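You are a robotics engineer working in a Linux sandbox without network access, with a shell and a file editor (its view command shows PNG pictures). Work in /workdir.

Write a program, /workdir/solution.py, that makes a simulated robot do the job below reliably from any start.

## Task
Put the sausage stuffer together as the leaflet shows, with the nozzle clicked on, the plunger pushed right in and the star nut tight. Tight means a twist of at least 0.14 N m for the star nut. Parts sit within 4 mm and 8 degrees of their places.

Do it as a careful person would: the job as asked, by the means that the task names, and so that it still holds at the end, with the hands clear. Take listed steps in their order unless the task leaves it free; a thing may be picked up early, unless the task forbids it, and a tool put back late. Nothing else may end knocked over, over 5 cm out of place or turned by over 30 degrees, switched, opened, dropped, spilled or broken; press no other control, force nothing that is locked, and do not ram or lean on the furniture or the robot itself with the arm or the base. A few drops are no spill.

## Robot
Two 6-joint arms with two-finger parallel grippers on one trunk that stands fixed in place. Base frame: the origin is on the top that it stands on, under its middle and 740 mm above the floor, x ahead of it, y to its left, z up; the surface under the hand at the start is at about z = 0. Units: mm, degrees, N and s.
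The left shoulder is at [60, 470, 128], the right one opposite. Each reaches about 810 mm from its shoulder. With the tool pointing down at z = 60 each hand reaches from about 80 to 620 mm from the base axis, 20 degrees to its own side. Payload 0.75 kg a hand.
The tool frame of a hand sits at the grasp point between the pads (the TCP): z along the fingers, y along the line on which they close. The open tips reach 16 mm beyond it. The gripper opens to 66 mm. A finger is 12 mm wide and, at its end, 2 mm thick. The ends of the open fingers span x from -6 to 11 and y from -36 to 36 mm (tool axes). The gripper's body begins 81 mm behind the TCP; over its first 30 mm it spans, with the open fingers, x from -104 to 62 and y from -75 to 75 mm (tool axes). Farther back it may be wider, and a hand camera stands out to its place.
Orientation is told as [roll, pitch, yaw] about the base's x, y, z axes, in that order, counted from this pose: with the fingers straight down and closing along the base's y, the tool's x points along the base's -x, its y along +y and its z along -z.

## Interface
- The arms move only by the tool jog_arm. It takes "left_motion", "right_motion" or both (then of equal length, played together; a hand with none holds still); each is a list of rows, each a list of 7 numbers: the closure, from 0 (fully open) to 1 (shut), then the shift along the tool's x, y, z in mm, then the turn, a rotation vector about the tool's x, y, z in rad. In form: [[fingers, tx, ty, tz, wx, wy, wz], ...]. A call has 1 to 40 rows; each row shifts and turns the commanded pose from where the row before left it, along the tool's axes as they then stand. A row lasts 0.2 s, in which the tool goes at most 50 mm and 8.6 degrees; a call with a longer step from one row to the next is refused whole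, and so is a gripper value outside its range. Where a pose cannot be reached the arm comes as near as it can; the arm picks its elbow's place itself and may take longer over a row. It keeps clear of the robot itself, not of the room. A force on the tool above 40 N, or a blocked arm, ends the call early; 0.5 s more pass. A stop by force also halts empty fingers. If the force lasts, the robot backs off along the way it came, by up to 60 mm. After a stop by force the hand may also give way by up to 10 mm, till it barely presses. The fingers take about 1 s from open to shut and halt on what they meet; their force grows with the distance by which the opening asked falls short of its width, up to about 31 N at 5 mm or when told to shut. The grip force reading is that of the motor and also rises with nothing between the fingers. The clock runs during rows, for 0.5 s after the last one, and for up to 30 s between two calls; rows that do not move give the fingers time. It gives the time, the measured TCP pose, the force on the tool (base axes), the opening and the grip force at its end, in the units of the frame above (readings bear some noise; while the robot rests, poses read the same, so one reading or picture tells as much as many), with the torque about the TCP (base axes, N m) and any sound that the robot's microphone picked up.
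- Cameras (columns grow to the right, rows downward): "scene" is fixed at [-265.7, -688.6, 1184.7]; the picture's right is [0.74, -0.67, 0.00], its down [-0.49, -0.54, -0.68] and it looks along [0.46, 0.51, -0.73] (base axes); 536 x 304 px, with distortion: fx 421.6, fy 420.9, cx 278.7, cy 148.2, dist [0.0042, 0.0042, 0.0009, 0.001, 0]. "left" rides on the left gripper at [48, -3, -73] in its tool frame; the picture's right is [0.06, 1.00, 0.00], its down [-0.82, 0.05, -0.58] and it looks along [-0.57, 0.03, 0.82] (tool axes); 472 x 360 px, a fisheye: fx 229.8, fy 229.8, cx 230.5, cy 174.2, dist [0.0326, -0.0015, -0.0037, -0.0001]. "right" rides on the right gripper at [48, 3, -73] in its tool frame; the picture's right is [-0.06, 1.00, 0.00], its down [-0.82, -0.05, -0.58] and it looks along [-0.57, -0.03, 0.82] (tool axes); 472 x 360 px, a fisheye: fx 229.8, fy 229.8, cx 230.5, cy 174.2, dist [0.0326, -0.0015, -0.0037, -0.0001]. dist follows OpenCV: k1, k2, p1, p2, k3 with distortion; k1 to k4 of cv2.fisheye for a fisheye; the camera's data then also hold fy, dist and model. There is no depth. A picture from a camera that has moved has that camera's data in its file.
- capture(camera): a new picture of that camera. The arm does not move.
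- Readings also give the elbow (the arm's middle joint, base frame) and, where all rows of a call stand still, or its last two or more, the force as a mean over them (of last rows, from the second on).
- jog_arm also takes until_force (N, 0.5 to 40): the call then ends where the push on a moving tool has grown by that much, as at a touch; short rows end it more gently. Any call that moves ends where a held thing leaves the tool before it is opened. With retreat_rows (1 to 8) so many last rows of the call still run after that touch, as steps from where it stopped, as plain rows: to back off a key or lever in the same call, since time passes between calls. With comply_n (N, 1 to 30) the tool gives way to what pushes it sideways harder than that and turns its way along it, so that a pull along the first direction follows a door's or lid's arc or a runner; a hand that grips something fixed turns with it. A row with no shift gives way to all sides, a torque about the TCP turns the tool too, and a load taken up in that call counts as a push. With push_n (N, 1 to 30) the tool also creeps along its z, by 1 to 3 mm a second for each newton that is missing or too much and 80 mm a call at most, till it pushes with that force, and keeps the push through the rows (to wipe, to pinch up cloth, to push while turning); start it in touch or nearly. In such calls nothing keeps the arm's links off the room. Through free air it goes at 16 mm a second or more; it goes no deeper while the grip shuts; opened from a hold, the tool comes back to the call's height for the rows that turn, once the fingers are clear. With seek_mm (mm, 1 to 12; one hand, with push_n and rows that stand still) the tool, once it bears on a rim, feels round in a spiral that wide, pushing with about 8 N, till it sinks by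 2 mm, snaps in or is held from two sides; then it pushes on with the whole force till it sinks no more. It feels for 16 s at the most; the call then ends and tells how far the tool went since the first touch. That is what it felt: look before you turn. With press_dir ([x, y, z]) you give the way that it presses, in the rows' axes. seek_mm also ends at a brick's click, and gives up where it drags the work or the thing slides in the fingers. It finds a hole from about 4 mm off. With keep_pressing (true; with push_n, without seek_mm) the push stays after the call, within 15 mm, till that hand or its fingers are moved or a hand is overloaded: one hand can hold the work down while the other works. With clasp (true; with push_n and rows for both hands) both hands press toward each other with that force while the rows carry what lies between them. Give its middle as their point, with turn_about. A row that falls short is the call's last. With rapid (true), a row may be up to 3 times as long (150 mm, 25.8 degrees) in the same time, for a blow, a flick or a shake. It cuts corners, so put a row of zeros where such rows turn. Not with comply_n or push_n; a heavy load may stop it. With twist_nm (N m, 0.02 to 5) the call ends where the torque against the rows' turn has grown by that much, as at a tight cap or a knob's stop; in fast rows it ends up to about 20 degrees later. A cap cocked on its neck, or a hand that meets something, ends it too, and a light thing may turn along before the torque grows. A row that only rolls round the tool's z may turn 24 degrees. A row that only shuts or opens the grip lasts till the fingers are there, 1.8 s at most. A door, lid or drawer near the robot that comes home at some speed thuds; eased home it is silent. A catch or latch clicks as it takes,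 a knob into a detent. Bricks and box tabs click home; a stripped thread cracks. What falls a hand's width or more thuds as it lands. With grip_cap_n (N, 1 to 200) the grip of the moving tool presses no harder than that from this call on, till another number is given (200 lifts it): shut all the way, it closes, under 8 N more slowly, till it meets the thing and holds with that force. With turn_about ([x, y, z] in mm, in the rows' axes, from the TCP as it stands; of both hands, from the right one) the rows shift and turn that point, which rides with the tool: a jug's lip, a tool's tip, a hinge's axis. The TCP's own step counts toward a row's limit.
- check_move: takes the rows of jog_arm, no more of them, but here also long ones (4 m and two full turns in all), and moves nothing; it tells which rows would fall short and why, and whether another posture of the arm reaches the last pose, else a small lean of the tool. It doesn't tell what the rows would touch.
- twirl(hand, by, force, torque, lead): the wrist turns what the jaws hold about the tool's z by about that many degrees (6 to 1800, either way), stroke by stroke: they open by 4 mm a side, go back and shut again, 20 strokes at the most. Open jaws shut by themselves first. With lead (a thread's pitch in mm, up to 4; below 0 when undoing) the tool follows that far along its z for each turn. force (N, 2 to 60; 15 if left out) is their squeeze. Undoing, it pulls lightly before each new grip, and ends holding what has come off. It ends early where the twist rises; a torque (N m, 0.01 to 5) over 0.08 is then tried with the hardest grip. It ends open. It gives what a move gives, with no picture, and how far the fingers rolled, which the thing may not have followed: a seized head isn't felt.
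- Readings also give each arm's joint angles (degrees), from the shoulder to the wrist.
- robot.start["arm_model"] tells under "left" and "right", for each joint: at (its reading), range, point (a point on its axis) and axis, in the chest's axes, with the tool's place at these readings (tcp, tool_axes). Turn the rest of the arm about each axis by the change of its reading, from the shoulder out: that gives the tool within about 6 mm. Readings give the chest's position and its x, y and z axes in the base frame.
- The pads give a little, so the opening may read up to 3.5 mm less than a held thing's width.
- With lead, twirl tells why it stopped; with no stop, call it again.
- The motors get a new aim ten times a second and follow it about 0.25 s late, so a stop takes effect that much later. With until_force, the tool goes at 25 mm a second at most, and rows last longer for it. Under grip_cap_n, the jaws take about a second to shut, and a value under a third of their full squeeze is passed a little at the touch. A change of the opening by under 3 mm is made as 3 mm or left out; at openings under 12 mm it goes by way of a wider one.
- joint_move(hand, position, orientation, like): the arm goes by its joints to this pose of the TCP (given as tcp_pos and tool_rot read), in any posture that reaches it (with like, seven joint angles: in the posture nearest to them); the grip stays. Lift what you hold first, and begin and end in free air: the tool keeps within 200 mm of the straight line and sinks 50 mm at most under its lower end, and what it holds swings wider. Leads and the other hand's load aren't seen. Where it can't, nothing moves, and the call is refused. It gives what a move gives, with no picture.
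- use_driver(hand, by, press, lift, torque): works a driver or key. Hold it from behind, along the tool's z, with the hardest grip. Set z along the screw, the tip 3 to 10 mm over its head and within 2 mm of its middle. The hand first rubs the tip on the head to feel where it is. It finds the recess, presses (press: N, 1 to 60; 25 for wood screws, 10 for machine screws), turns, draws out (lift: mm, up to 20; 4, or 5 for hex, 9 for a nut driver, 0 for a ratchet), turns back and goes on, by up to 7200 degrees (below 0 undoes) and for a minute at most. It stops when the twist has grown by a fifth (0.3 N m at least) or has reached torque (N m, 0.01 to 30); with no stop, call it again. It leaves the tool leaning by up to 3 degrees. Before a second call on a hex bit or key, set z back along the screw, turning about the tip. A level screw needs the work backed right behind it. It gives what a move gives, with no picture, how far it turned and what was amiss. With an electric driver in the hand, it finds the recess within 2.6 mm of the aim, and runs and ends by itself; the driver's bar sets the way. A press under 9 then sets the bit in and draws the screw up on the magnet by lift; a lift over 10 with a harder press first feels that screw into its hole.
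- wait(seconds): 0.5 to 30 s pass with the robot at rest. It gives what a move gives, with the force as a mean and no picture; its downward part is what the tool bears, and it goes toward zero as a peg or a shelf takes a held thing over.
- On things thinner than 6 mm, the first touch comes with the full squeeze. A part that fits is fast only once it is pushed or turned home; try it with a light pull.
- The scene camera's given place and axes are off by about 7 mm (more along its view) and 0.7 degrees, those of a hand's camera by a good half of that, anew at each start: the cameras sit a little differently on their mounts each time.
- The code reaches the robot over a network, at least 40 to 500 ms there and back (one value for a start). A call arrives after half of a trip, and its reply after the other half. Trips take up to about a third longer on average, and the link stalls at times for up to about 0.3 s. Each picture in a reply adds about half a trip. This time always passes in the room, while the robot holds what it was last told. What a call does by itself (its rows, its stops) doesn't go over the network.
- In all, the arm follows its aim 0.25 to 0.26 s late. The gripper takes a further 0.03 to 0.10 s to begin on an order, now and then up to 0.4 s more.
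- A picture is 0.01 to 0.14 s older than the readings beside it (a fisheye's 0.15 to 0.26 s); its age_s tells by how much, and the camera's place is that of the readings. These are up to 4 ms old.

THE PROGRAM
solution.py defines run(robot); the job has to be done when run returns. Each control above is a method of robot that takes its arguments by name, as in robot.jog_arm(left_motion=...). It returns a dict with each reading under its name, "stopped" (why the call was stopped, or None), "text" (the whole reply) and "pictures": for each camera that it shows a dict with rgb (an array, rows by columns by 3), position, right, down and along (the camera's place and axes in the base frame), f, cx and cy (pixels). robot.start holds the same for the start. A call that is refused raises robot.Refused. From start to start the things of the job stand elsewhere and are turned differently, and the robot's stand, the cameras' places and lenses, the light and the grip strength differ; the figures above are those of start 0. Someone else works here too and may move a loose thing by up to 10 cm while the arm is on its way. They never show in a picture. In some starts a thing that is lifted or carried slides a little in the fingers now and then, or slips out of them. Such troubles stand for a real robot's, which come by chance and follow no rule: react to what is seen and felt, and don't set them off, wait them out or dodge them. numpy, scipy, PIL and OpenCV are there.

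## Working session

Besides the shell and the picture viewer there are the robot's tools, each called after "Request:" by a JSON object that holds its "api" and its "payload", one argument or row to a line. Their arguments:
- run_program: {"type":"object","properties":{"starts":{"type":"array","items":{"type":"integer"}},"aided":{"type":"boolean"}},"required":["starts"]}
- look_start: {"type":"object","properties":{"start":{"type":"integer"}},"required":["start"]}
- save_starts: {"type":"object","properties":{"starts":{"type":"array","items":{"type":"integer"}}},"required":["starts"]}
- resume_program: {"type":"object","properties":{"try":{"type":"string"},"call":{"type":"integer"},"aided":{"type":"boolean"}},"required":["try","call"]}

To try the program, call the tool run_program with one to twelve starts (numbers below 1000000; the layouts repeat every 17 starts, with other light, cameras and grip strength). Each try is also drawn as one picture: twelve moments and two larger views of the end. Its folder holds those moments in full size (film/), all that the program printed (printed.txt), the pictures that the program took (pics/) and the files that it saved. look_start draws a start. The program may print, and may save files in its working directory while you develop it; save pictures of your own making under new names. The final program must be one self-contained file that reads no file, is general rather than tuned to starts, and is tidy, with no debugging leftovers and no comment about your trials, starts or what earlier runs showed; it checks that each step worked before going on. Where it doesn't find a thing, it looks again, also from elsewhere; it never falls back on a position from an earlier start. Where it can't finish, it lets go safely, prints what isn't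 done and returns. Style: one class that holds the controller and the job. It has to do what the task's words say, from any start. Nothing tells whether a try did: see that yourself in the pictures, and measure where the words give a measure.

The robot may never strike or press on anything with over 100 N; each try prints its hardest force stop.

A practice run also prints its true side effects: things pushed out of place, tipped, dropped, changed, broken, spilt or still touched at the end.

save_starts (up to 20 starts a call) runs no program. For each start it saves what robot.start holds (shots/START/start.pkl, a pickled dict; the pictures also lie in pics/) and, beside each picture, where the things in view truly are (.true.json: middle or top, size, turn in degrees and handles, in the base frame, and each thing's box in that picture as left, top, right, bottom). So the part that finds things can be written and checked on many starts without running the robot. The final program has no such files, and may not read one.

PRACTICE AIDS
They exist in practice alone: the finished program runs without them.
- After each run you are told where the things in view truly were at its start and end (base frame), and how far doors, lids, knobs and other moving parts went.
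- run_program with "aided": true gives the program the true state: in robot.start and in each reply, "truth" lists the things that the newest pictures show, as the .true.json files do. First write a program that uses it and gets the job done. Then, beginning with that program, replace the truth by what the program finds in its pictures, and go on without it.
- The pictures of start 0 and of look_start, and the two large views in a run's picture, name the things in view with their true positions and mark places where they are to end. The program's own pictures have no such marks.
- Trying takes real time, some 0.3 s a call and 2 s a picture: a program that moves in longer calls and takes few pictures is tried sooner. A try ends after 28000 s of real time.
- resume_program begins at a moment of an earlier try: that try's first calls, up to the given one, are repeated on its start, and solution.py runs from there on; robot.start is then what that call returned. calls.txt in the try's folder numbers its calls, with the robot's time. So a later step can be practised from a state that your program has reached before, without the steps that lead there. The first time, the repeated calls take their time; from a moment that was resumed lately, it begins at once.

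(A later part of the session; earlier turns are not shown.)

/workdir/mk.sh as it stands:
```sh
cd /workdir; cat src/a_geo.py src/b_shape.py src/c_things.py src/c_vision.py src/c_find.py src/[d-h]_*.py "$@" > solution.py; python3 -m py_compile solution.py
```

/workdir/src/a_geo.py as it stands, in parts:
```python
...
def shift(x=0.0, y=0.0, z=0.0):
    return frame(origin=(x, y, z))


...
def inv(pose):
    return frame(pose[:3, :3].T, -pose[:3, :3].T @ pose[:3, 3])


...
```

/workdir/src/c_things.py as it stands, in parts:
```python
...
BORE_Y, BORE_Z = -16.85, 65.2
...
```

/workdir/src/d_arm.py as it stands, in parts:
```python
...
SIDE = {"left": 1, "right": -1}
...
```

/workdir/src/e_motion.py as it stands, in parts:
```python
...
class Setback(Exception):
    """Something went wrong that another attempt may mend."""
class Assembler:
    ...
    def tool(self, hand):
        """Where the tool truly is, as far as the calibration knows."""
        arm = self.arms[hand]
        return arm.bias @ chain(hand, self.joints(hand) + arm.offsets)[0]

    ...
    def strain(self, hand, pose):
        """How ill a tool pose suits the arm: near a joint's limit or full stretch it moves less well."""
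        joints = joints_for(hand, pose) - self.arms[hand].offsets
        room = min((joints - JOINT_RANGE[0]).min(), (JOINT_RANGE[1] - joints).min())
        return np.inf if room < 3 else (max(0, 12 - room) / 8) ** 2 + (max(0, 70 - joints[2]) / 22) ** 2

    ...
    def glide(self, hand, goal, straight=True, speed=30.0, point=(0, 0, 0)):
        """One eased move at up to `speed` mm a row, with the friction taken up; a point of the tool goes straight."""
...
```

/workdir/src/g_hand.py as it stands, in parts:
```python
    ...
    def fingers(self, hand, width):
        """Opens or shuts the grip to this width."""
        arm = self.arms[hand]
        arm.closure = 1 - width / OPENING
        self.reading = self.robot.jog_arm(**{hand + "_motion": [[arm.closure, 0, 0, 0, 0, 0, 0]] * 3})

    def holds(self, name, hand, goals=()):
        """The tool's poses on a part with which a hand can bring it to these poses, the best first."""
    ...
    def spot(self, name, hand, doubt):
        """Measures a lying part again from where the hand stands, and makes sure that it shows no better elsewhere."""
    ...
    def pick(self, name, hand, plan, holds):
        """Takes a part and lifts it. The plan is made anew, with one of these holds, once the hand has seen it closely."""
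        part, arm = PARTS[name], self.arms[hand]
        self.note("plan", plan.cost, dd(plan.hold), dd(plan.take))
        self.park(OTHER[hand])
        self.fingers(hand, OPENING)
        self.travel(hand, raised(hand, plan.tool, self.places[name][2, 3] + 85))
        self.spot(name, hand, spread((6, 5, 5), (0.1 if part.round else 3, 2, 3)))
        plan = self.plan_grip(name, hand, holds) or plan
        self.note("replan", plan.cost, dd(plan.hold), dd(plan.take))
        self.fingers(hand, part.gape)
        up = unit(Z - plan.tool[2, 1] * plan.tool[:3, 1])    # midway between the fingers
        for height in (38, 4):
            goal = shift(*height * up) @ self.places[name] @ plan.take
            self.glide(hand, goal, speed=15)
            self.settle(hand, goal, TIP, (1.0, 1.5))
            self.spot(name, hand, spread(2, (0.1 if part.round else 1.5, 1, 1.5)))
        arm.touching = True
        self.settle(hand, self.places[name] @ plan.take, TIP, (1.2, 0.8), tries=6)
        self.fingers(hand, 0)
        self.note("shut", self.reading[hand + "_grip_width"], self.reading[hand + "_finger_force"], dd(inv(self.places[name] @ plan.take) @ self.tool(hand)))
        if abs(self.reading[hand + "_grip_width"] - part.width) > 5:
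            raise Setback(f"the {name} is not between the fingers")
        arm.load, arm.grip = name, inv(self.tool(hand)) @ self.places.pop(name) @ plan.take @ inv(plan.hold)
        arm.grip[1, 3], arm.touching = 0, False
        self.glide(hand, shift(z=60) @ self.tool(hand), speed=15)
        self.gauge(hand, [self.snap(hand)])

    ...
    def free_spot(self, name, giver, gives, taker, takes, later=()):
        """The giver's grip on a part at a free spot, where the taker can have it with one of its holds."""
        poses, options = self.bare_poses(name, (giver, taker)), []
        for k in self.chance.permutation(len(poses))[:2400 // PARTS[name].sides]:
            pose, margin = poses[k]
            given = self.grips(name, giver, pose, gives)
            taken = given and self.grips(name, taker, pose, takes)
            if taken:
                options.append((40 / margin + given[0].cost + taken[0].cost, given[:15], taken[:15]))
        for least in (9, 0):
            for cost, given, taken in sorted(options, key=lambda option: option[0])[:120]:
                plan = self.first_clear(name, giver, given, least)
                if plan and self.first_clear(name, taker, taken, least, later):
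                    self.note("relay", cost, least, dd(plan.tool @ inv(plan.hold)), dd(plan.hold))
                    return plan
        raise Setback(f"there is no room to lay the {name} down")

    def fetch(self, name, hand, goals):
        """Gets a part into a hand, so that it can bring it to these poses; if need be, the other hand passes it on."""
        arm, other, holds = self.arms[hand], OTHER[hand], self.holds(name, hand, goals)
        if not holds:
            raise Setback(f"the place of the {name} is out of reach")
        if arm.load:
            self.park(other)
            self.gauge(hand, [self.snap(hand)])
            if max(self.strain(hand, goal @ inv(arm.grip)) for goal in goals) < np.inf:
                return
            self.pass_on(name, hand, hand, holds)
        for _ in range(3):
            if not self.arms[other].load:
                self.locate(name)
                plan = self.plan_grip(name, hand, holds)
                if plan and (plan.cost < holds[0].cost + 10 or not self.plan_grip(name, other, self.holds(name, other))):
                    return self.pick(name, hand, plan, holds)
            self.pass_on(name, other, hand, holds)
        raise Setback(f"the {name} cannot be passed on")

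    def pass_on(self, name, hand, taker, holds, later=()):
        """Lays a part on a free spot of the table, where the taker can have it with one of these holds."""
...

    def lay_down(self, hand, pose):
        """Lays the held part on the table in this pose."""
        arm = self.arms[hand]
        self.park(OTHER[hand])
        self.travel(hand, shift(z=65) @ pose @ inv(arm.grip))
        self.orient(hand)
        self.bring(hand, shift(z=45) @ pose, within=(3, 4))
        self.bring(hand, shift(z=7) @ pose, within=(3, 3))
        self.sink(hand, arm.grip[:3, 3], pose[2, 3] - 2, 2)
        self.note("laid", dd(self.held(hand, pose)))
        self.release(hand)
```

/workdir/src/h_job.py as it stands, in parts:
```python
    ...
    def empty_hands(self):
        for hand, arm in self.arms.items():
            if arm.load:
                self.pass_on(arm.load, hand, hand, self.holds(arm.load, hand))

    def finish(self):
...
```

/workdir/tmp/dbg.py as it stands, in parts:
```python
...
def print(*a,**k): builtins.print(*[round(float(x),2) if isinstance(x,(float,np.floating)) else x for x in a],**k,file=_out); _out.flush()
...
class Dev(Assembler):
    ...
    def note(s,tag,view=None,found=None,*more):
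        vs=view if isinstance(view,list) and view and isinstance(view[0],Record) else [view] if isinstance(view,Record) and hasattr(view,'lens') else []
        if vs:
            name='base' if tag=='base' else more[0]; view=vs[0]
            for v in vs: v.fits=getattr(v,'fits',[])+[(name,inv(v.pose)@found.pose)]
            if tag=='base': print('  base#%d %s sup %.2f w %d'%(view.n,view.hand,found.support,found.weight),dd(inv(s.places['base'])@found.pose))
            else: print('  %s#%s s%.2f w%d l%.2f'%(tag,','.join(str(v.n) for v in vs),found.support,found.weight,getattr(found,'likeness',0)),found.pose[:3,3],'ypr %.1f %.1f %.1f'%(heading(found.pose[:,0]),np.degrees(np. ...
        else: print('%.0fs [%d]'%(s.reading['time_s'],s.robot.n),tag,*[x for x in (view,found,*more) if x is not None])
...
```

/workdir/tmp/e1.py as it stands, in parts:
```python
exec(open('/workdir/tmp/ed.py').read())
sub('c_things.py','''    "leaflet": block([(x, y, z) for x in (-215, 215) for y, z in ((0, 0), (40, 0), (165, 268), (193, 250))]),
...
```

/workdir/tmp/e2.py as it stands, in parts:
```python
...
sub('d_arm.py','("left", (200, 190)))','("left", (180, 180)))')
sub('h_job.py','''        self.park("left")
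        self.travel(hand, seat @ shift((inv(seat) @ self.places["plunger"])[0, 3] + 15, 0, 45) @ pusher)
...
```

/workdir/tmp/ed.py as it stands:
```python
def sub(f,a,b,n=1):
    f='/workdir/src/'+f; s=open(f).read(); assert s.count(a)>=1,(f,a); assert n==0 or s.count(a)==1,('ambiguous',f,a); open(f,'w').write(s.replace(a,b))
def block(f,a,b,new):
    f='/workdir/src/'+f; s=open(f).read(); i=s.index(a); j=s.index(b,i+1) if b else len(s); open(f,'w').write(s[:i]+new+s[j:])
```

View /workdir/runs/035_start41/film.png

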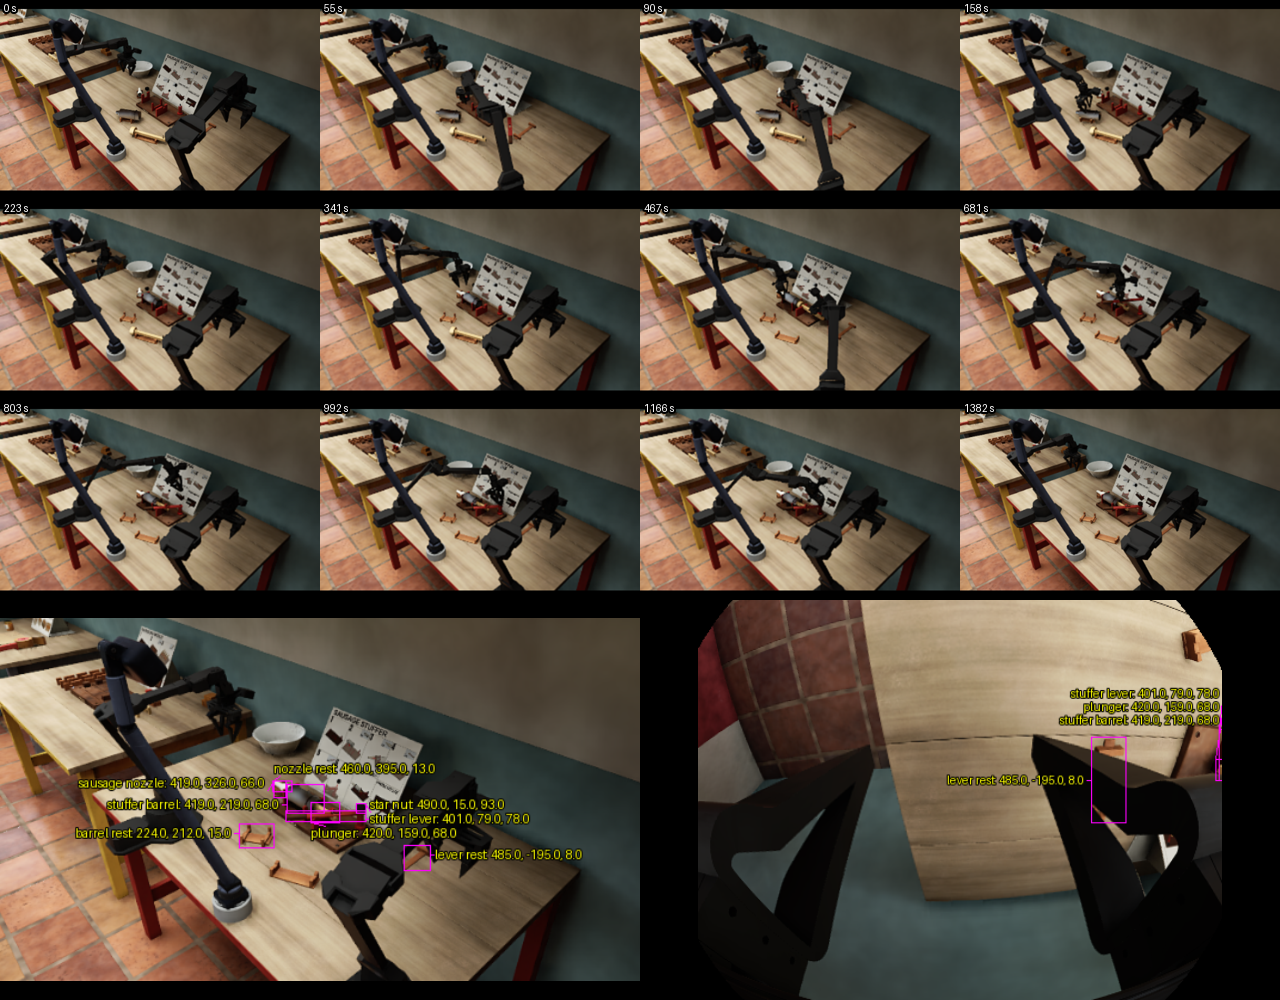

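```bash
cd /workdir && cp solution.py tmp/solution_035.py && ls runs/035_start41 runs/035_start41/film && grep -n "bias=np.eye" src/d_arm.py src/e_motion.py
```

```text
runs/035_start41:
calls.txt
film
film.png
pics
printed.txt
solution.py

runs/035_start41/film:
00_0s.png
01_55s.png
02_90s.png
03_158s.png
04_223s.png
05_341s.png
06_467s.png
07_681s.png
08_803s.png
09_992s.png
10_1166s.png
11_1382s.png
src/e_motion.py:16:                                  bias=np.eye(4), load=None, grip=None, touching=False, way_out=None) for hand in SIDE}
```

```bash
cd /workdir && head -5 runs/035_start41/calls.txt | cut -c1-200; grep -n "snap\|heard" runs/035_start41/calls.txt | cut -c1-200 | head; ls runs/035_start41/pics | wc -l; grep -n capture runs/035_start41/calls.txt | sed -n 30,62p | cut -c1-120; ls runs/035_start41/pics | sed -n 60,130p | tr '\n' ' '
```

```text
1 1.7 s jog_arm
2 3.1 s jog_arm
3 7.1 s jog_arm
4 8.4 s wait
5 8.6 s capture
240
115:115 208.4 s capture
118:118 215.4 s capture
121:121 224.4 s capture
124:124 228.3 s capture
128:128 240.6 s capture
134:134 250.7 s capture
143:143 264.5 s capture
146:146 268.3 s capture
149:149 275.1 s capture
154:154 290.1 s capture
159:159 296.0 s capture
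162:162 299.4 s capture
167:167 306.6 s capture
170:170 311.1 s capture
174:174 316.0 s capture
196:196 347.4 s capture
201:201 360.1 s capture
205:205 369.9 s capture
217:217 383.1 s capture
223:223 389.5 s capture
233:233 401.2 s capture
238:238 410.6 s capture
244:244 419.3 s capture
246:246 421.2 s capture
277:277 451.8 s capture
279:279 453.6 s capture
289:289 463.6 s capture
291:291 465.5 s capture
311:311 487.1 s capture
313:313 488.9 s capture
321:321 504.1 s capture
337:337 529.8 s capture
340:340 535.5 s capture
120_left.png 127_left.json 127_left.png 135_left.json 135_left.png 141_left.json 141_left.png 145_left.json 145_left.png 149_left.json 149_left.png 152_left.json 152_left.png 157_left.json 157_left.png 164_left.json 164_left.png 174_left.json 174_left.png 177_left.json 177_left.png 181_left.json 181_left.png 187_left.json 187_left.png 192_left.json 192_left.png 195_left.json 195_left.png 201_left.json 201_left.png 204_left.json 204_left.png 208_left.json 208_left.png 232_left.json 232_left.png 238_right.json 238_right.png 242_right.json 242_right.png 255_right.json 255_right.png 261_right.json 261_right.png 272_right.json 272_right.png 277_right.json 277_right.png 283_right.json 283_right.png 286_left.json 286_left.png 318_right.json 318_right.png 320_left.json 320_left.png 330_right.json 330_right.png 332_left.json 332_left.png 353_right.json 353_right.png 355_left.json 355_left.png 364_right.json 364_right.png 381_right.json 381_right.png 384_right.json 384_right.png 
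```

```bash
cd /workdir && python3 - <<'EOF'
import cv2, numpy as np
ims=[]
for n in ['201_left','204_left','208_left','232_left','286_left','320_left','332_left','355_left','384_right']:
    im=cv2.imread(f'runs/035_start41/pics/{n}.png'); cv2.putText(im,n,(5,18),0,.6,(0,255,255),2); ims.append(im)
cv2.imwrite('tmp/a.png',np.vstack([np.hstack(ims[i:i+3]) for i in (0,3,6)]))
EOF
```

```text
(no output)
```

View /workdir/tmp/a.png

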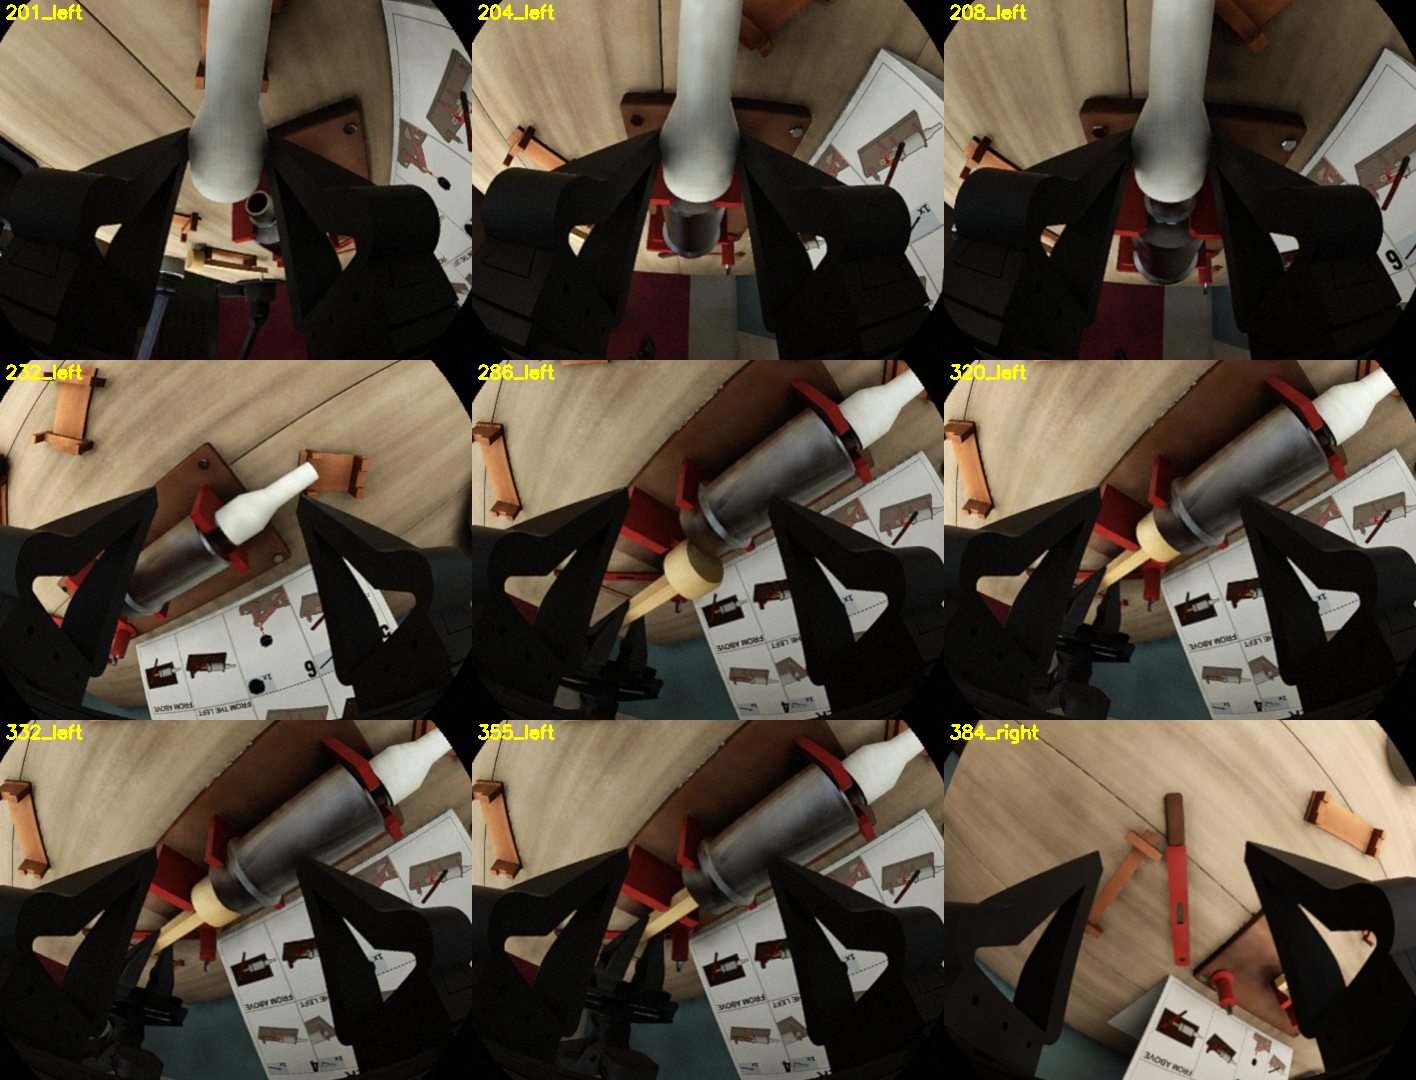

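```bash
cd /workdir && sed -n 205,240p runs/035_start41/calls.txt | tr '\n' ';'; cat > solution.py <<'EOF'
def run(robot):
    r=robot.capture(camera='left')
    for t in r['truth'] if isinstance(r['truth'],list) else [r['truth']]:
        if 'nozzle' in str(t) or 'barrel' in str(t): print(str(t)[:700])
EOF
```

```text
205 369.9 s capture;206 372.0 s jog_arm;207 373.8 s jog_arm;208 374.7 s jog_arm;209 375.8 s jog_arm;210 376.8 s jog_arm;211 377.7 s jog_arm;212 378.7 s jog_arm;213 379.6 s jog_arm;214 380.6 s jog_arm;215 381.6 s jog_arm;216 382.8 s wait;217 383.1 s capture;218 385.1 s jog_arm;219 386.1 s jog_arm;220 387.0 s jog_arm;221 388.0 s jog_arm;222 389.2 s wait;223 389.5 s capture;224 390.9 s jog_arm;225 392.0 s jog_arm;226 392.9 s jog_arm;227 393.9 s jog_arm;228 394.8 s jog_arm;229 395.8 s jog_arm;230 397.5 s jog_arm;231 399.6 s jog_arm;232 401.0 s wait;233 401.2 s capture;234 403.7 s jog_arm;235 407.5 s jog_arm;236 408.9 s jog_arm;237 410.3 s wait;238 410.6 s capture;239 412.7 s jog_arm;240 413.6 s jog_arm;
```

Request:
{"api": "resume_program", "payload": {
  "try": "035_start41",
  "call": 233,
  "aided": true
}}

```text
start 41: the program ran to its end; ended at 402 s after 1 calls; force stops 0; side effects: st plunger is still touched; picture: runs/036_start41/film.png
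truly, at the start (base frame, mm): stuffer barrel middle [227.0, 212.0, 42.0], turned 33.0 degrees; plunger middle [199.0, -20.0, 33.0], turned -66.0 degrees; stuffer lever middle [431.0, -126.0, 6.0], turned -136.0 degrees; sausage nozzle middle [463.0, 399.0, 30.0], turned -146.0 degrees; star nut middle [547.0, 420.0, 11.0], turned -43.0 degrees; nozzle rest middle [460.0, 395.0, 13.0], turned -126.0 degrees; barrel rest middle [223.0, 212.0, 15.0], turned -57.0 degrees; leaflet middle [649.0, 166.0, 133.0], turned -92.0 degrees
truly, at the end (base frame, mm): stuffer barrel middle [419.0, 217.0, 68.0], turned -1.0 degrees; plunger middle [199.0, -20.0, 90.0], turned -66.0 degrees; stuffer lever middle [431.0, -126.0, 6.0], turned -136.0 degrees; sausage nozzle middle [419.0, 324.0, 66.0], turned 171.0 degrees; star nut middle [623.0, 428.0, 11.0], turned -43.0 degrees; plunger rest middle [196.0, -13.0, 14.0], turned -66.0 degrees; barrel rest middle [224.0, 212.0, 15.0], turned -56.0 degrees; nozzle rest middle [460.0, 395.0, 13.0], turned -126.0 degrees; lever rest middle [485.0, -195.0, 8.0], turned -178.0 degrees
{'name': 'stuffer barrel', 'centre': [419.0, 217.0, 68.0], 'size': [66.0, 66.0, 156.0], 'yaw': -1.0, 'tilt': 90, 'foot_top_z': [29.0, 107.0]}
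{'name': 'sausage nozzle', 'centre': [419.0, 324.0, 66.0], 'size': [34.0, 34.0, 85.0], 'yaw': 171.0, 'tilt': 92, 'foot_top_z': [44.0, 89.0]}
{'name': 'barrel rest', 'centre': [224.0, 212.0, 15.0], 'size': [100.0, 70.0, 31.0], 'yaw': -56.0, 'tilt': 0, 'foot_top_z': [0.0, 31.0]}
{'name': 'nozzle rest', 'centre': [460.0, 395.0, 13.0], 'size': [80.0, 48.0, 27.0], 'yaw': -126.0, 'tilt': 0, 'foot_top_z': [0.0, 27.0]}
```

```bash
cd /workdir && sed -n 165,198p runs/035_start41/calls.txt | tr '\n' ';'; grep -a -h "enter\|push \|snap\|part#.*nozzle" runs/034_start2[1678]/dbg.txt | grep -v "\] enter .* \[.*\] \[.*\] \[" | sed 's/  */ /g' | cut -c1-150 | head -60
```

```text
165 305.1 s jog_arm;166 306.3 s wait;167 306.6 s capture;168 309.7 s jog_arm;169 310.9 s wait;170 311.1 s capture;171 313.6 s jog_arm;172 314.6 s jog_arm;173 315.8 s wait;174 316.0 s capture;175 317.6 s jog_arm;176 318.6 s jog_arm;177 319.6 s jog_arm;178 320.5 s jog_arm;179 321.5 s jog_arm;180 322.4 s jog_arm;181 323.3 s jog_arm;182 324.3 s jog_arm;183 325.3 s jog_arm;184 326.2 s jog_arm;185 327.8 s jog_arm;186 329.3 s jog_arm;187 330.7 s jog_arm;188 332.0 s jog_arm;189 333.4 s jog_arm;190 336.1 s jog_arm;191 337.9 s jog_arm;192 340.7 s jog_arm;193 342.2 s jog_arm;194 345.9 s jog_arm;195 347.2 s wait;196 347.4 s capture;197 351.1 s jog_arm;198 357.5 s jog_arm;636s [339] enter 16 [-14.8 0.3 0.4 0.5 -0.4 0.3] [-0.1, 0.7, 0.6]
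637s [340] enter 13 [-12.9 -0.6 0.3 0.8 -0.1 0.3] [0.0, 1.2, 1.1]
640s [343] enter 10 [-10. -0.1 -0. 1.2 -0.5 0.7] [-0.5, 0.0, 1.4]
643s [346] enter 7 [-8.4 0.2 -0.5 1.6 -0.6 1. ] [1.7, 0.5, 0.3]
644s [347] push 7 [-6.7 -0.5 0.3 0.6 -0.1 0.4] [-3.0, 7.4, -3.3]
646s [348] push 11 [-4.2 -0.3 0.2 0.4 -0. 0.3] [-3.5, 12.5, -2.5]
647s [349] push 15 [-3.1 -0.2 0.3 0.1 -0. 0.4] [-2.1, 16.7, -2.5]
 [350] TEXT None ['heard: snap']
649s [350] push 18 [ 0.7 -1.1 1.2 0.2 -0.2 0.6] [-2.6, 16.5, -3.5]
650s [351] push 21 [ 1.1 -0.8 1.4 0.2 -0.2 -0. ] [-5.1, 23.2, 0.7]
 part#71 s0.94 w61 l0.00 [320. 225.7 67.7] ypr -89.7 0.2 0.2 nozzle [ 0.1 -0.8 0.2 0.2 -0.2 0.1]
575s [375] enter 16 [-15.9 1.2 -0.2 -0.1 0.2 0. ] [2.5, 0.8, -1.5]
577s [378] enter 13 [-11.9 0.6 0.9 0.2 -0.1 -0.1] [2.0, -2.2, -0.6]
579s [381] enter 10 [-9.8 -0.4 1. 0.3 -0. 0.3] [1.8, -0.4, -0.3]
582s [384] enter 7 [-8.9 0.3 0.2 0.8 -0.2 0.3] [3.5, -0.9, -2.1]
583s [385] push 7 [-6.5 -0.3 1. 0.2 -0.1 0.4] [-3.4, 7.6, -2.9]
584s [386] push 11 [-4.4 -0.8 1. 0.1 -0.4 0.4] [-5.0, 14.3, -1.0]
586s [387] push 15 [-3.2 -0.6 1.2 -0. -0.3 0.3] [-2.3, 16.9, 0.2]
 [388] TEXT None ['heard: snap']
587s [388] push 18 [ 0.3 -1.3 0.7 0.1 -0.5 0.1] [-0.1, 16.9, 1.7]
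588s [389] push 21 [ 0.5 -1.2 1. -0. -0.5 0. ] [-5.6, 23.8, 0.1]
 part#70 s0.93 w59 l0.00 [425.4 227.8 67.6] ypr -89.2 -1.1 0.0 nozzle [ 0.4 -0.3 0.1 0.1 1.2 0.7]
524s [323] enter 16 [-16.7 -0.1 0.7 -0.1 0.1 -0.1] [-3.8, 1.5, 0.2]
526s [326] enter 13 [-12.6 0.8 1.3 0.6 -0.3 -0. ] [0.1, 0.4, 1.4]
529s [329] enter 10 [-9.8 0.5 0.9 0.7 -0.4 0.3] [-2.8, 1.7, -0.1]
531s [332] enter 7 [-8.4 0.9 -0.1 1.1 -0.2 0.3] [-4.9, 3.6, -1.1]
533s [333] push 7 [-6.5 0.3 0.6 0.2 -0.2 0.4] [-4.1, 7.7, -3.4]
534s [334] push 11 [-4.1 0.4 0.9 -0.1 -0. 0.6] [-4.0, 12.4, -4.1]
535s [335] push 15 [-3.1 0.1 0.8 -0.1 -0.1 1. ] [-5.3, 18.2, -2.9]
 [336] TEXT None ['heard: snap']
536s [336] push 18 [ 1.1 -0.5 1. 0.1 -0.4 0.4] [-1.8, 17.2, -3.0]
538s [337] push 21 [ 1.2 -0.3 1.1 -0. -0.2 0.2] [-3.9, 22.6, -4.0]
 part#65 s0.94 w62 l0.00 [417.6 224.7 67.6] ypr -89.5 0.2 -0.1 nozzle [ 0.2 0.5 -0.3 -0. -0.2 0.1]
625s [375] enter 16 [-15. 2.1 1.4 0.2 0.1 -0.3] [1.7, 0.5, 1.3]
626s [376] enter 13 [-13. 0.3 -0.3 0.2 -0.1 -0.3] [0.2, -0.3, 0.5]
628s [379] enter 10 [-10.3 1. -0.6 0.6 -0.1 0. ] [-1.1, 1.4, 0.3]
631s [382] enter 7 [-8.6 1.3 -0.5 0.9 -0.3 0. ] [-3.2, 2.6, 2.5]
632s [383] push 7 [-6.4 -0.2 -0.4 0.3 -0.5 0.3] [-2.1, 7.2, -0.9]
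633s [384] push 11 [-4.3 -0.2 -0.5 0.2 -0.5 0.4] [-3.3, 12.1, 0.4]
634s [385] push 15 [-2.8 0.1 -0.2 -0. -0.4 0.1] [-1.3, 15.6, 2.8]
 [386] TEXT None ['heard: snap']
636s [386] push 18 [ 0.7 -0.9 -0.1 0.2 -0.5 0.3] [-3.7, 20.2, 1.3]
637s [387] push 21 [ 0.7 -0.8 -0. 0.1 -0.4 0.3] [-5.0, 23.3, 1.2]
 part#76 s0.95 w66 l0.00 [419.2 222.6 65.9] ypr -89.6 0.6 -0.1 nozzle [ 0.3 -0.1 -1.8 0. -0.6 0.5]
```

```bash
cd /workdir && cat > solution.py <<'EOF'
import numpy as np
from scipy.spatial.transform import Rotation as R
def show(robot,tag):
    r=robot.capture(camera='scene')
    print(tag,[(t['name'][-6:],t['centre'],t['tilt']) for t in r['truth'] if t['name'] in('sausage nozzle','stuffer barrel')])
def run(robot):
    s=robot.start; print(s['left_force'],s['left_grip_width'],s['text'][-80:])
    show(robot,'start')
    Rm=R.from_euler('xyz',s['left_tool_rot'],degrees=True).as_matrix()@np.diag([-1,1,-1])
    d=Rm.T@np.array([0,1.,0])
    for k in range(6):
        r=robot.jog_arm(left_motion=[[1,*(d*3),0,0,0],[1,0,0,0,0,0,0],[1,0,0,0,0,0,0]])
        print(r['left_tcp_pos'],r['left_force'],r['stopped'],[l for l in r['text'].split('\n') if 'heard' in l])
        show(robot,k)
EOF
```

```text
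(no output)
```

Request:
{"api": "resume_program", "payload": {
  "try": "035_start41",
  "call": 190,
  "aided": true
}}

```text
start 41: the program ran to its end; ended at 347 s after 13 calls; force stops 0; side effects: st nozzle is still touched; st barrel does not stay where it was left; picture: runs/037_start41/film.png
truly, at the start (base frame, mm): stuffer barrel middle [227.0, 212.0, 42.0], turned 33.0 degrees; plunger middle [199.0, -20.0, 33.0], turned -66.0 degrees; stuffer lever middle [431.0, -126.0, 6.0], turned -136.0 degrees; sausage nozzle middle [463.0, 399.0, 30.0], turned -146.0 degrees; star nut middle [547.0, 420.0, 11.0], turned -43.0 degrees; nozzle rest middle [460.0, 395.0, 13.0], turned -126.0 degrees; barrel rest middle [223.0, 212.0, 15.0], turned -57.0 degrees; leaflet middle [649.0, 166.0, 133.0], turned -92.0 degrees
truly, at the end (base frame, mm): stuffer barrel middle [419.0, 219.0, 68.0], turned -2.0 degrees; plunger middle [199.0, -20.0, 33.0], turned -66.0 degrees; stuffer lever middle [431.0, -126.0, 6.0], turned -136.0 degrees; sausage nozzle middle [420.0, 327.0, 67.0], turned 169.0 degrees; star nut middle [623.0, 428.0, 11.0], turned -43.0 degrees; nozzle rest middle [460.0, 395.0, 13.0], turned -126.0 degrees; barrel rest middle [224.0, 212.0, 15.0], turned -56.0 degrees; leaflet middle [649.0, 166.0, 133.0], turned -92.0 degrees; plunger rest middle [196.0, -13.0, 14.0], turned -66.0 degrees; lever rest middle [485.0, -195.0, 8.0], turned -178.0 degrees
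[-1.7, 1.8, -2.5] 32.4 .1, -0.0, 127.9]
chest axes: [[1.0, 0.0, 0.0], [0.0, 1.0, 0.0], [0.0, 0.0, 1.0]]
start [('barrel', [419.0, 217.0, 68.0], 90), ('nozzle', [419.0, 324.0, 67.0], 92)]
[420.4, 300.7, 80.9] [0.0, -0.2, -2.9] None []
0 [('barrel', [419.0, 218.0, 68.0], 90), ('nozzle', [419.0, 325.0, 67.0], 92)]
[420.5, 301.3, 81.1] [2.3, -2.8, -3.0] None []
1 [('barrel', [419.0, 219.0, 68.0], 90), ('nozzle', [419.0, 326.0, 67.0], 92)]
[420.6, 301.3, 81.2] [4.1, -4.6, -3.9] None []
2 [('barrel', [419.0, 219.0, 68.0], 90), ('nozzle', [419.0, 326.0, 67.0], 92)]
[420.7, 301.4, 81.4] [5.4, -6.3, -4.9] None []
3 [('barrel', [419.0, 219.0, 68.0], 90), ('nozzle', [419.0, 326.0, 67.0], 92)]
[420.7, 301.5, 81.5] [7.4, -8.6, -6.9] None []
4 [('barrel', [419.0, 219.0, 68.0], 90), ('nozzle', [419.0, 326.0, 67.0], 93)]
[420.8, 303.1, 81.5] [6.3, -8.7, -5.6] None []
5 [('barrel', [419.0, 219.0, 68.0], 89), ('nozzle', [420.0, 327.0, 67.0], 93)]
```

```bash
cd /workdir && cat > solution.py <<'EOF'
import numpy as np
from scipy.spatial.transform import Rotation as R
def show(robot,tag):
    r=robot.capture(camera='scene')
    print(tag,[(t['name'][-6:],t['centre'],t['tilt']) for t in r['truth'] if t['name'] in('sausage nozzle','stuffer barrel')])
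def run(robot):
    s=robot.start; print(s['left_force'],s['left_grip_width'])
    Rm=R.from_euler('xyz',s['left_tool_rot'],degrees=True).as_matrix()@np.diag([-1,1,-1])
    def go(v):
        r=robot.jog_arm(left_motion=[[1,*(Rm.T@np.array(v,float)),0,0,0],[1,0,0,0,0,0,0],[1,0,0,0,0,0,0]])
        print(v,r['left_tcp_pos'],r['left_force'],r['stopped'],[l for l in r['text'].split('\n') if 'heard' in l])
        show(robot,'')
    for v in [(0,0,6),(0,0,6),(0,0,-12),(0,0,-6),(0,0,6)]+[(0,8,0)]*7: go(v)
EOF
```

```text
(no output)
```

Request:
{"api": "resume_program", "payload": {
  "try": "035_start41",
  "call": 190,
  "aided": true
}}

```text
start 41: the program ran to its end; ended at 357 s after 24 calls; force stops 0; side effects: st nozzle is still touched; picture: runs/038_start41/film.png
truly, at the start (base frame, mm): stuffer barrel middle [227.0, 212.0, 42.0], turned 33.0 degrees; plunger middle [199.0, -20.0, 33.0], turned -66.0 degrees; stuffer lever middle [431.0, -126.0, 6.0], turned -136.0 degrees; sausage nozzle middle [463.0, 399.0, 30.0], turned -146.0 degrees; star nut middle [547.0, 420.0, 11.0], turned -43.0 degrees; nozzle rest middle [460.0, 395.0, 13.0], turned -126.0 degrees; barrel rest middle [223.0, 212.0, 15.0], turned -57.0 degrees; leaflet middle [649.0, 166.0, 133.0], turned -92.0 degrees
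truly, at the end (base frame, mm): stuffer barrel middle [419.0, 219.0, 68.0], turned -1.0 degrees; plunger middle [199.0, -20.0, 33.0], turned -66.0 degrees; stuffer lever middle [431.0, -126.0, 6.0], turned -136.0 degrees; sausage nozzle middle [421.0, 378.0, 65.0], turned 171.0 degrees; nozzle rest middle [460.0, 395.0, 13.0], turned -126.0 degrees; barrel rest middle [224.0, 212.0, 15.0], turned -56.0 degrees; leaflet middle [649.0, 166.0, 133.0], turned -92.0 degrees; lever rest middle [485.0, -195.0, 8.0], turned -178.0 degrees; meat basin middle [680.0, 680.0, 36.0], turned -90.0 degrees; plunger rest middle [196.0, -13.0, 14.0], turned -66.0 degrees
[-1.7, 1.8, -2.5] 32.4
(0, 0, 6) [420.3, 300.6, 82.8] [0.9, 0.2, -5.5] None []
 [('barrel', [420.0, 218.0, 69.0], 89), ('nozzle', [418.0, 325.0, 69.0], 92)]
(0, 0, 6) [420.3, 300.5, 85.8] [3.2, -1.5, -7.2] None []
 [('barrel', [420.0, 218.0, 70.0], 88), ('nozzle', [419.0, 325.0, 72.0], 92)]
(0, 0, -12) [422.3, 300.4, 84.7] [-0.2, 0.9, 1.5] None []
 [('barrel', [421.0, 218.0, 70.0], 88), ('nozzle', [421.0, 325.0, 71.0], 92)]
(0, 0, -6) [422.4, 300.1, 80.5] [-2.4, 2.0, 4.0] None []
 [('barrel', [421.0, 217.0, 68.0], 90), ('nozzle', [421.0, 325.0, 66.0], 92)]
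(0, 0, 6) [421.3, 299.9, 80.6] [-1.1, 1.1, -3.2] None []
 [('barrel', [420.0, 217.0, 68.0], 90), ('nozzle', [420.0, 325.0, 67.0], 92)]
(0, 8, 0) [421.6, 301.7, 80.6] [2.6, -3.6, -2.4] None []
 [('barrel', [420.0, 219.0, 68.0], 90), ('nozzle', [420.0, 326.0, 67.0], 92)]
(0, 8, 0) [420.6, 302.1, 80.9] [8.2, -9.1, -5.0] None []
 [('barrel', [419.0, 219.0, 68.0], 90), ('nozzle', [420.0, 326.0, 67.0], 93)]
(0, 8, 0) [424.5, 322.7, 79.2] [5.3, -1.3, -2.1] None ['heard: pop']
 [('barrel', [419.0, 219.0, 68.0], 90), ('nozzle', [422.0, 347.0, 65.0], 92)]
(0, 8, 0) [424.0, 329.6, 79.2] [5.2, -1.7, -2.2] None []
 [('barrel', [419.0, 219.0, 68.0], 90), ('nozzle', [422.0, 354.0, 65.0], 92)]
(0, 8, 0) [424.1, 338.2, 79.1] [5.9, -0.8, -2.1] None []
 [('barrel', [419.0, 219.0, 68.0], 90), ('nozzle', [422.0, 363.0, 65.0], 92)]
(0, 8, 0) [423.5, 346.1, 79.1] [6.3, -1.0, -2.3] None []
 [('barrel', [419.0, 219.0, 68.0], 90), ('nozzle', [422.0, 371.0, 65.0], 92)]
(0, 8, 0) [423.3, 353.1, 79.1] [5.0, -1.7, -1.8] None []
 [('barrel', [419.0, 219.0, 68.0], 90), ('nozzle', [421.0, 378.0, 65.0], 92)]
```

```bash
cd /workdir && python3 - <<'EOF'
exec(open('/workdir/tmp/ed.py').read())
sub('e_motion.py','''load=None, grip=None, touching=False, way_out=None) for hand in SIDE}''','''load=None, grip=None, source=None, touching=False, way_out=None)
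                     for hand in SIDE}''')
sub('g_hand.py','''        arm.grip[1, 3], arm.touching = 0, False
''','''        arm.grip[1, 3], arm.touching, arm.source = 0, False, self.tool(hand) @ arm.grip
''')
sub('g_hand.py','''            self.pass_on(name, hand, hand, holds)
        for _ in range(3):''','''            self.put_back(hand)
        for _ in range(3):''')
sub('g_hand.py','''    def lay_down(self, hand, pose):''','''    def put_back(self, hand):
        """Lays the held part where it was taken from; one that came off the base goes to a free spot."""
        arm = self.arms[hand]
        if arm.source[2, 3] < BORE_Z - 10 and self.strain(hand, arm.source @ inv(arm.grip)) < np.inf:
            self.lay_down(hand, arm.source)
        else:
            self.pass_on(arm.load, hand, hand, self.holds(arm.load, hand))

    def lay_down(self, hand, pose):''')
sub('h_job.py','''                self.pass_on(arm.load, hand, hand, self.holds(arm.load, hand))
''','''                self.put_back(hand)
''')
sub('g_hand.py','for cost, given, taken in sorted','for _, given, taken in sorted')
sub('g_hand.py','self.note("relay", cost, least','self.note("relay", _, least')
EOF
cat > tmp/xb.py <<'EOF'
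def script(a):
    """drop each part once: at lift (45 mm), and put back once"""
    done=set(); orig=a.pick
    def pick(name,hand,plan,holds):
        orig(name,hand,plan,holds)
        if name not in done:
            done.add(name); print('Setback INJECT drop',name)
            a.glide(hand,shift(z=-12)@a.tool(hand),speed=15)
            a.fingers(hand,66); a.fingers(hand,0)
            r=a.robot.capture(camera='scene')
            print('Setback TRUTH',[(t['centre'],t['yaw'],t['tilt']) for t in r['truth'] if t['name'].endswith(name)])
            raise Setback('dropped')
        elif name+'2' not in done:
            done.add(name+'2'); print('Setback INJECT put back',name); a.empty_hands(); raise Setback('put back')
    type(a).pick=lambda s,*k: pick(*k)
    a.run()
EOF
sh mk.sh tmp/dbg.py tmp/xb.py
```

```text
(no output)
```

Request:
{"api": "run_program", "payload": {
  "starts": [43,44,45,46,47,48],
  "aided": true
}}

```text
start 43: the program ran to its end; ended at 1074 s after 611 calls; force stops 0; side effects: none; picture: runs/039_start43/film.png
truly, at the start (base frame, mm): stuffer barrel middle [285.0, 239.0, 42.0], turned 5.0 degrees; plunger middle [244.0, -76.0, 33.0], turned -96.0 degrees; stuffer lever middle [491.0, -247.0, 18.0], turned 20.0 degrees; sausage nozzle middle [459.0, 365.0, 30.0], turned -113.0 degrees; star nut middle [473.0, 284.0, 11.0], turned -106.0 degrees; plunger rest middle [244.0, -68.0, 14.0], turned -96.0 degrees; barrel rest middle [281.0, 241.0, 15.0], turned -85.0 degrees; nozzle rest middle [459.0, 360.0, 13.0], turned -93.0 degrees; lever rest middle [467.0, -280.0, 8.0], turned -169.0 degrees; leaflet middle [682.0, 111.0, 133.0], turned -86.0 degrees
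truly, at the end (base frame, mm): stuffer barrel middle [421.0, 119.0, 68.0], turned 0.0 degrees; plunger middle [244.0, -76.0, 33.0], turned -96.0 degrees; stuffer lever middle [491.0, -247.0, 18.0], turned 20.0 degrees; sausage nozzle middle [459.0, 365.0, 30.0], turned -113.0 degrees; star nut middle [455.0, 281.0, 16.0], turned -81.0 degrees; nozzle rest middle [459.0, 360.0, 13.0], turned -93.0 degrees; barrel rest middle [283.0, 240.0, 15.0], turned -91.0 degrees; lever rest middle [467.0, -280.0, 8.0], turned -169.0 degrees

start 44: the program ran to its end; ended at 2005 s after 1342 calls; force stops 0; side effects: none; picture: runs/039_start44/film.png
truly, at the start (base frame, mm): stuffer barrel middle [250.0, 193.0, 42.0], turned 34.0 degrees; plunger middle [184.0, -123.0, 33.0], turned -52.0 degrees; stuffer lever middle [443.0, -280.0, 7.0], turned -60.0 degrees; sausage nozzle middle [386.0, 302.0, 30.0], turned -82.0 degrees; star nut middle [438.0, 386.0, 11.0], turned -140.0 degrees; nozzle rest middle [389.0, 298.0, 13.0], turned -62.0 degrees; plunger rest middle [179.0, -117.0, 14.0], turned -52.0 degrees; barrel rest middle [246.0, 193.0, 15.0], turned -56.0 degrees; leaflet middle [673.0, 120.0, 133.0], turned -85.0 degrees; lever rest middle [505.0, -295.0, 8.0], turned -154.0 degrees; meat basin middle [680.0, 580.0, 36.0], turned -90.0 degrees
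truly, at the end (base frame, mm): stuffer barrel middle [419.0, 119.0, 68.0], turned 0.0 degrees; plunger middle [420.0, 58.0, 68.0], turned -90.0 degrees; stuffer lever middle [400.0, -20.0, 78.0], turned 144.0 degrees; sausage nozzle middle [419.0, 225.0, 68.0], turned -179.0 degrees; star nut middle [552.0, -113.0, 14.0], turned -50.0 degrees; nozzle rest middle [387.0, 298.0, 13.0], turned -62.0 degrees; barrel rest middle [248.0, 195.0, 15.0], turned -52.0 degrees; lever rest middle [505.0, -295.0, 8.0], turned -154.0 degrees; plunger rest middle [179.0, -118.0, 14.0], turned -53.0 degrees

start 45: the program ran to its end; ended at 2272 s after 1570 calls; force stops 0; side effects: st nut on the floor; picture: runs/039_start45/film.png
truly, at the start (base frame, mm): stuffer barrel middle [257.0, 228.0, 42.0], turned -30.0 degrees; plunger middle [191.0, -33.0, 33.0], turned -88.0 degrees; stuffer lever middle [496.0, -252.0, 9.0], turned 28.0 degrees; sausage nozzle middle [468.0, 366.0, 30.0], turned -85.0 degrees; star nut middle [496.0, 244.0, 11.0], turned -123.0 degrees; nozzle rest middle [470.0, 361.0, 13.0], turned -65.0 degrees; barrel rest middle [255.0, 231.0, 15.0], turned -120.0 degrees; plunger rest middle [191.0, -25.0, 14.0], turned -88.0 degrees; leaflet middle [655.0, 57.0, 133.0], turned -90.0 degrees; lever rest middle [587.0, -239.0, 8.0], turned 147.0 degrees
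truly, at the end (base frame, mm): stuffer barrel middle [419.0, 119.0, 68.0], turned -1.0 degrees; plunger middle [419.0, 58.0, 67.0], turned -90.0 degrees; stuffer lever middle [401.0, -20.0, 78.0], turned 144.0 degrees; sausage nozzle middle [419.0, 225.0, 67.0], turned 4.0 degrees; star nut middle [327.0, -1112.0, -724.0], turned 91.0 degrees; nozzle rest middle [470.0, 363.0, 13.0], turned -64.0 degrees; barrel rest middle [255.0, 231.0, 15.0], turned -120.0 degrees; lever rest middle [581.0, -231.0, 8.0], turned 145.0 degrees

start 46: the program ran to its end; ended at 1544 s after 959 calls; force stops 0; side effects: none; picture: runs/039_start46/film.png
truly, at the start (base frame, mm): stuffer barrel middle [249.0, 262.0, 42.0], turned 19.0 degrees; plunger middle [230.0, 51.0, 33.0], turned -72.0 degrees; stuffer lever middle [469.0, -169.0, 6.0], turned -135.0 degrees; sausage nozzle middle [404.0, 423.0, 30.0], turned -115.0 degrees; star nut middle [472.0, 357.0, 11.0], turned 23.0 degrees; nozzle rest middle [403.0, 418.0, 13.0], turned -95.0 degrees; barrel rest middle [245.0, 263.0, 15.0], turned -71.0 degrees; leaflet middle [644.0, 251.0, 133.0], turned -81.0 degrees; plunger rest middle [228.0, 58.0, 14.0], turned -72.0 degrees
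truly, at the end (base frame, mm): stuffer barrel middle [420.0, 219.0, 68.0], turned -1.0 degrees; plunger middle [420.0, 159.0, 68.0], turned -90.0 degrees; stuffer lever middle [401.0, 79.0, 80.0], turned 144.0 degrees; sausage nozzle middle [420.0, 325.0, 68.0], turned 2.0 degrees; star nut middle [450.0, 359.0, 16.0], turned 88.0 degrees; nozzle rest middle [399.0, 418.0, 13.0], turned -96.0 degrees; barrel rest middle [243.0, 263.0, 15.0], turned -69.0 degrees; leaflet middle [644.0, 251.0, 133.0], turned -81.0 degrees; lever rest middle [426.0, -114.0, 8.0], turned -152.0 degrees

start 47: the program ran to its end; ended at 918 s after 441 calls; force stops 2, the hardest at 40 N; side effects: none; picture: runs/039_start47/film.png
truly, at the start (base frame, mm): stuffer barrel middle [168.0, 149.0, 42.0], turned 14.0 degrees; plunger middle [204.0, -159.0, 33.0], turned -117.0 degrees; stuffer lever middle [454.0, -303.0, 8.0], turned -104.0 degrees; sausage nozzle middle [329.0, 360.0, 30.0], turned -129.0 degrees; star nut middle [366.0, 203.0, 11.0], turned 171.0 degrees; plunger rest middle [208.0, -152.0, 14.0], turned -117.0 degrees; barrel rest middle [164.0, 150.0, 15.0], turned -76.0 degrees; leaflet middle [617.0, 65.0, 133.0], turned -96.0 degrees; lever rest middle [418.0, -291.0, 8.0], turned 172.0 degrees; nozzle rest middle [327.0, 355.0, 13.0], turned -109.0 degrees
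truly, at the end (base frame, mm): stuffer barrel middle [369.0, 67.0, 68.0], turned -180.0 degrees; plunger middle [204.0, -159.0, 33.0], turned -117.0 degrees; stuffer lever middle [454.0, -303.0, 8.0], turned -104.0 degrees; sausage nozzle middle [329.0, 360.0, 30.0], turned -129.0 degrees; star nut middle [416.0, 180.0, 16.0], turned -4.0 degrees; nozzle rest middle [327.0, 355.0, 13.0], turned -109.0 degrees; lever rest middle [418.0, -291.0, 8.0], turned 172.0 degrees; plunger rest middle [208.0, -152.0, 14.0], turned -117.0 degrees; barrel rest middle [163.0, 153.0, 15.0], turned -76.0 degrees; meat basin middle [630.0, 530.0, 36.0], turned -90.0 degrees

start 48: the program ran to its end; ended at 2108 s after 1354 calls; force stops 0; side effects: none; picture: runs/039_start48/film.png
truly, at the start (base frame, mm): stuffer barrel middle [262.0, 217.0, 42.0], turned 8.0 degrees; plunger middle [290.0, -119.0, 33.0], turned -95.0 degrees; stuffer lever middle [554.0, -242.0, 8.0], turned -91.0 degrees; sausage nozzle middle [446.0, 347.0, 30.0], turned -89.0 degrees; star nut middle [552.0, 217.0, 11.0], turned -127.0 degrees; barrel rest middle [259.0, 218.0, 15.0], turned -82.0 degrees; nozzle rest middle [448.0, 342.0, 13.0], turned -69.0 degrees; plunger rest middle [291.0, -112.0, 14.0], turned -95.0 degrees; lever rest middle [506.0, -268.0, 8.0], turned -179.0 degrees; leaflet middle [702.0, 117.0, 133.0], turned -92.0 degrees
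truly, at the end (base frame, mm): stuffer barrel middle [419.0, 119.0, 68.0], turned -1.0 degrees; plunger middle [421.0, 58.0, 67.0], turned -90.0 degrees; stuffer lever middle [402.0, -19.0, 78.0], turned 142.0 degrees; star nut middle [490.0, -85.0, 93.0], turned -29.0 degrees; nozzle rest middle [447.0, 343.0, 13.0], turned -69.0 degrees; barrel rest middle [257.0, 220.0, 15.0], turned -83.0 degrees; lever rest middle [506.0, -268.0, 8.0], turned -179.0 degrees; plunger rest middle [286.0, -113.0, 14.0], turned -93.0 degrees
```

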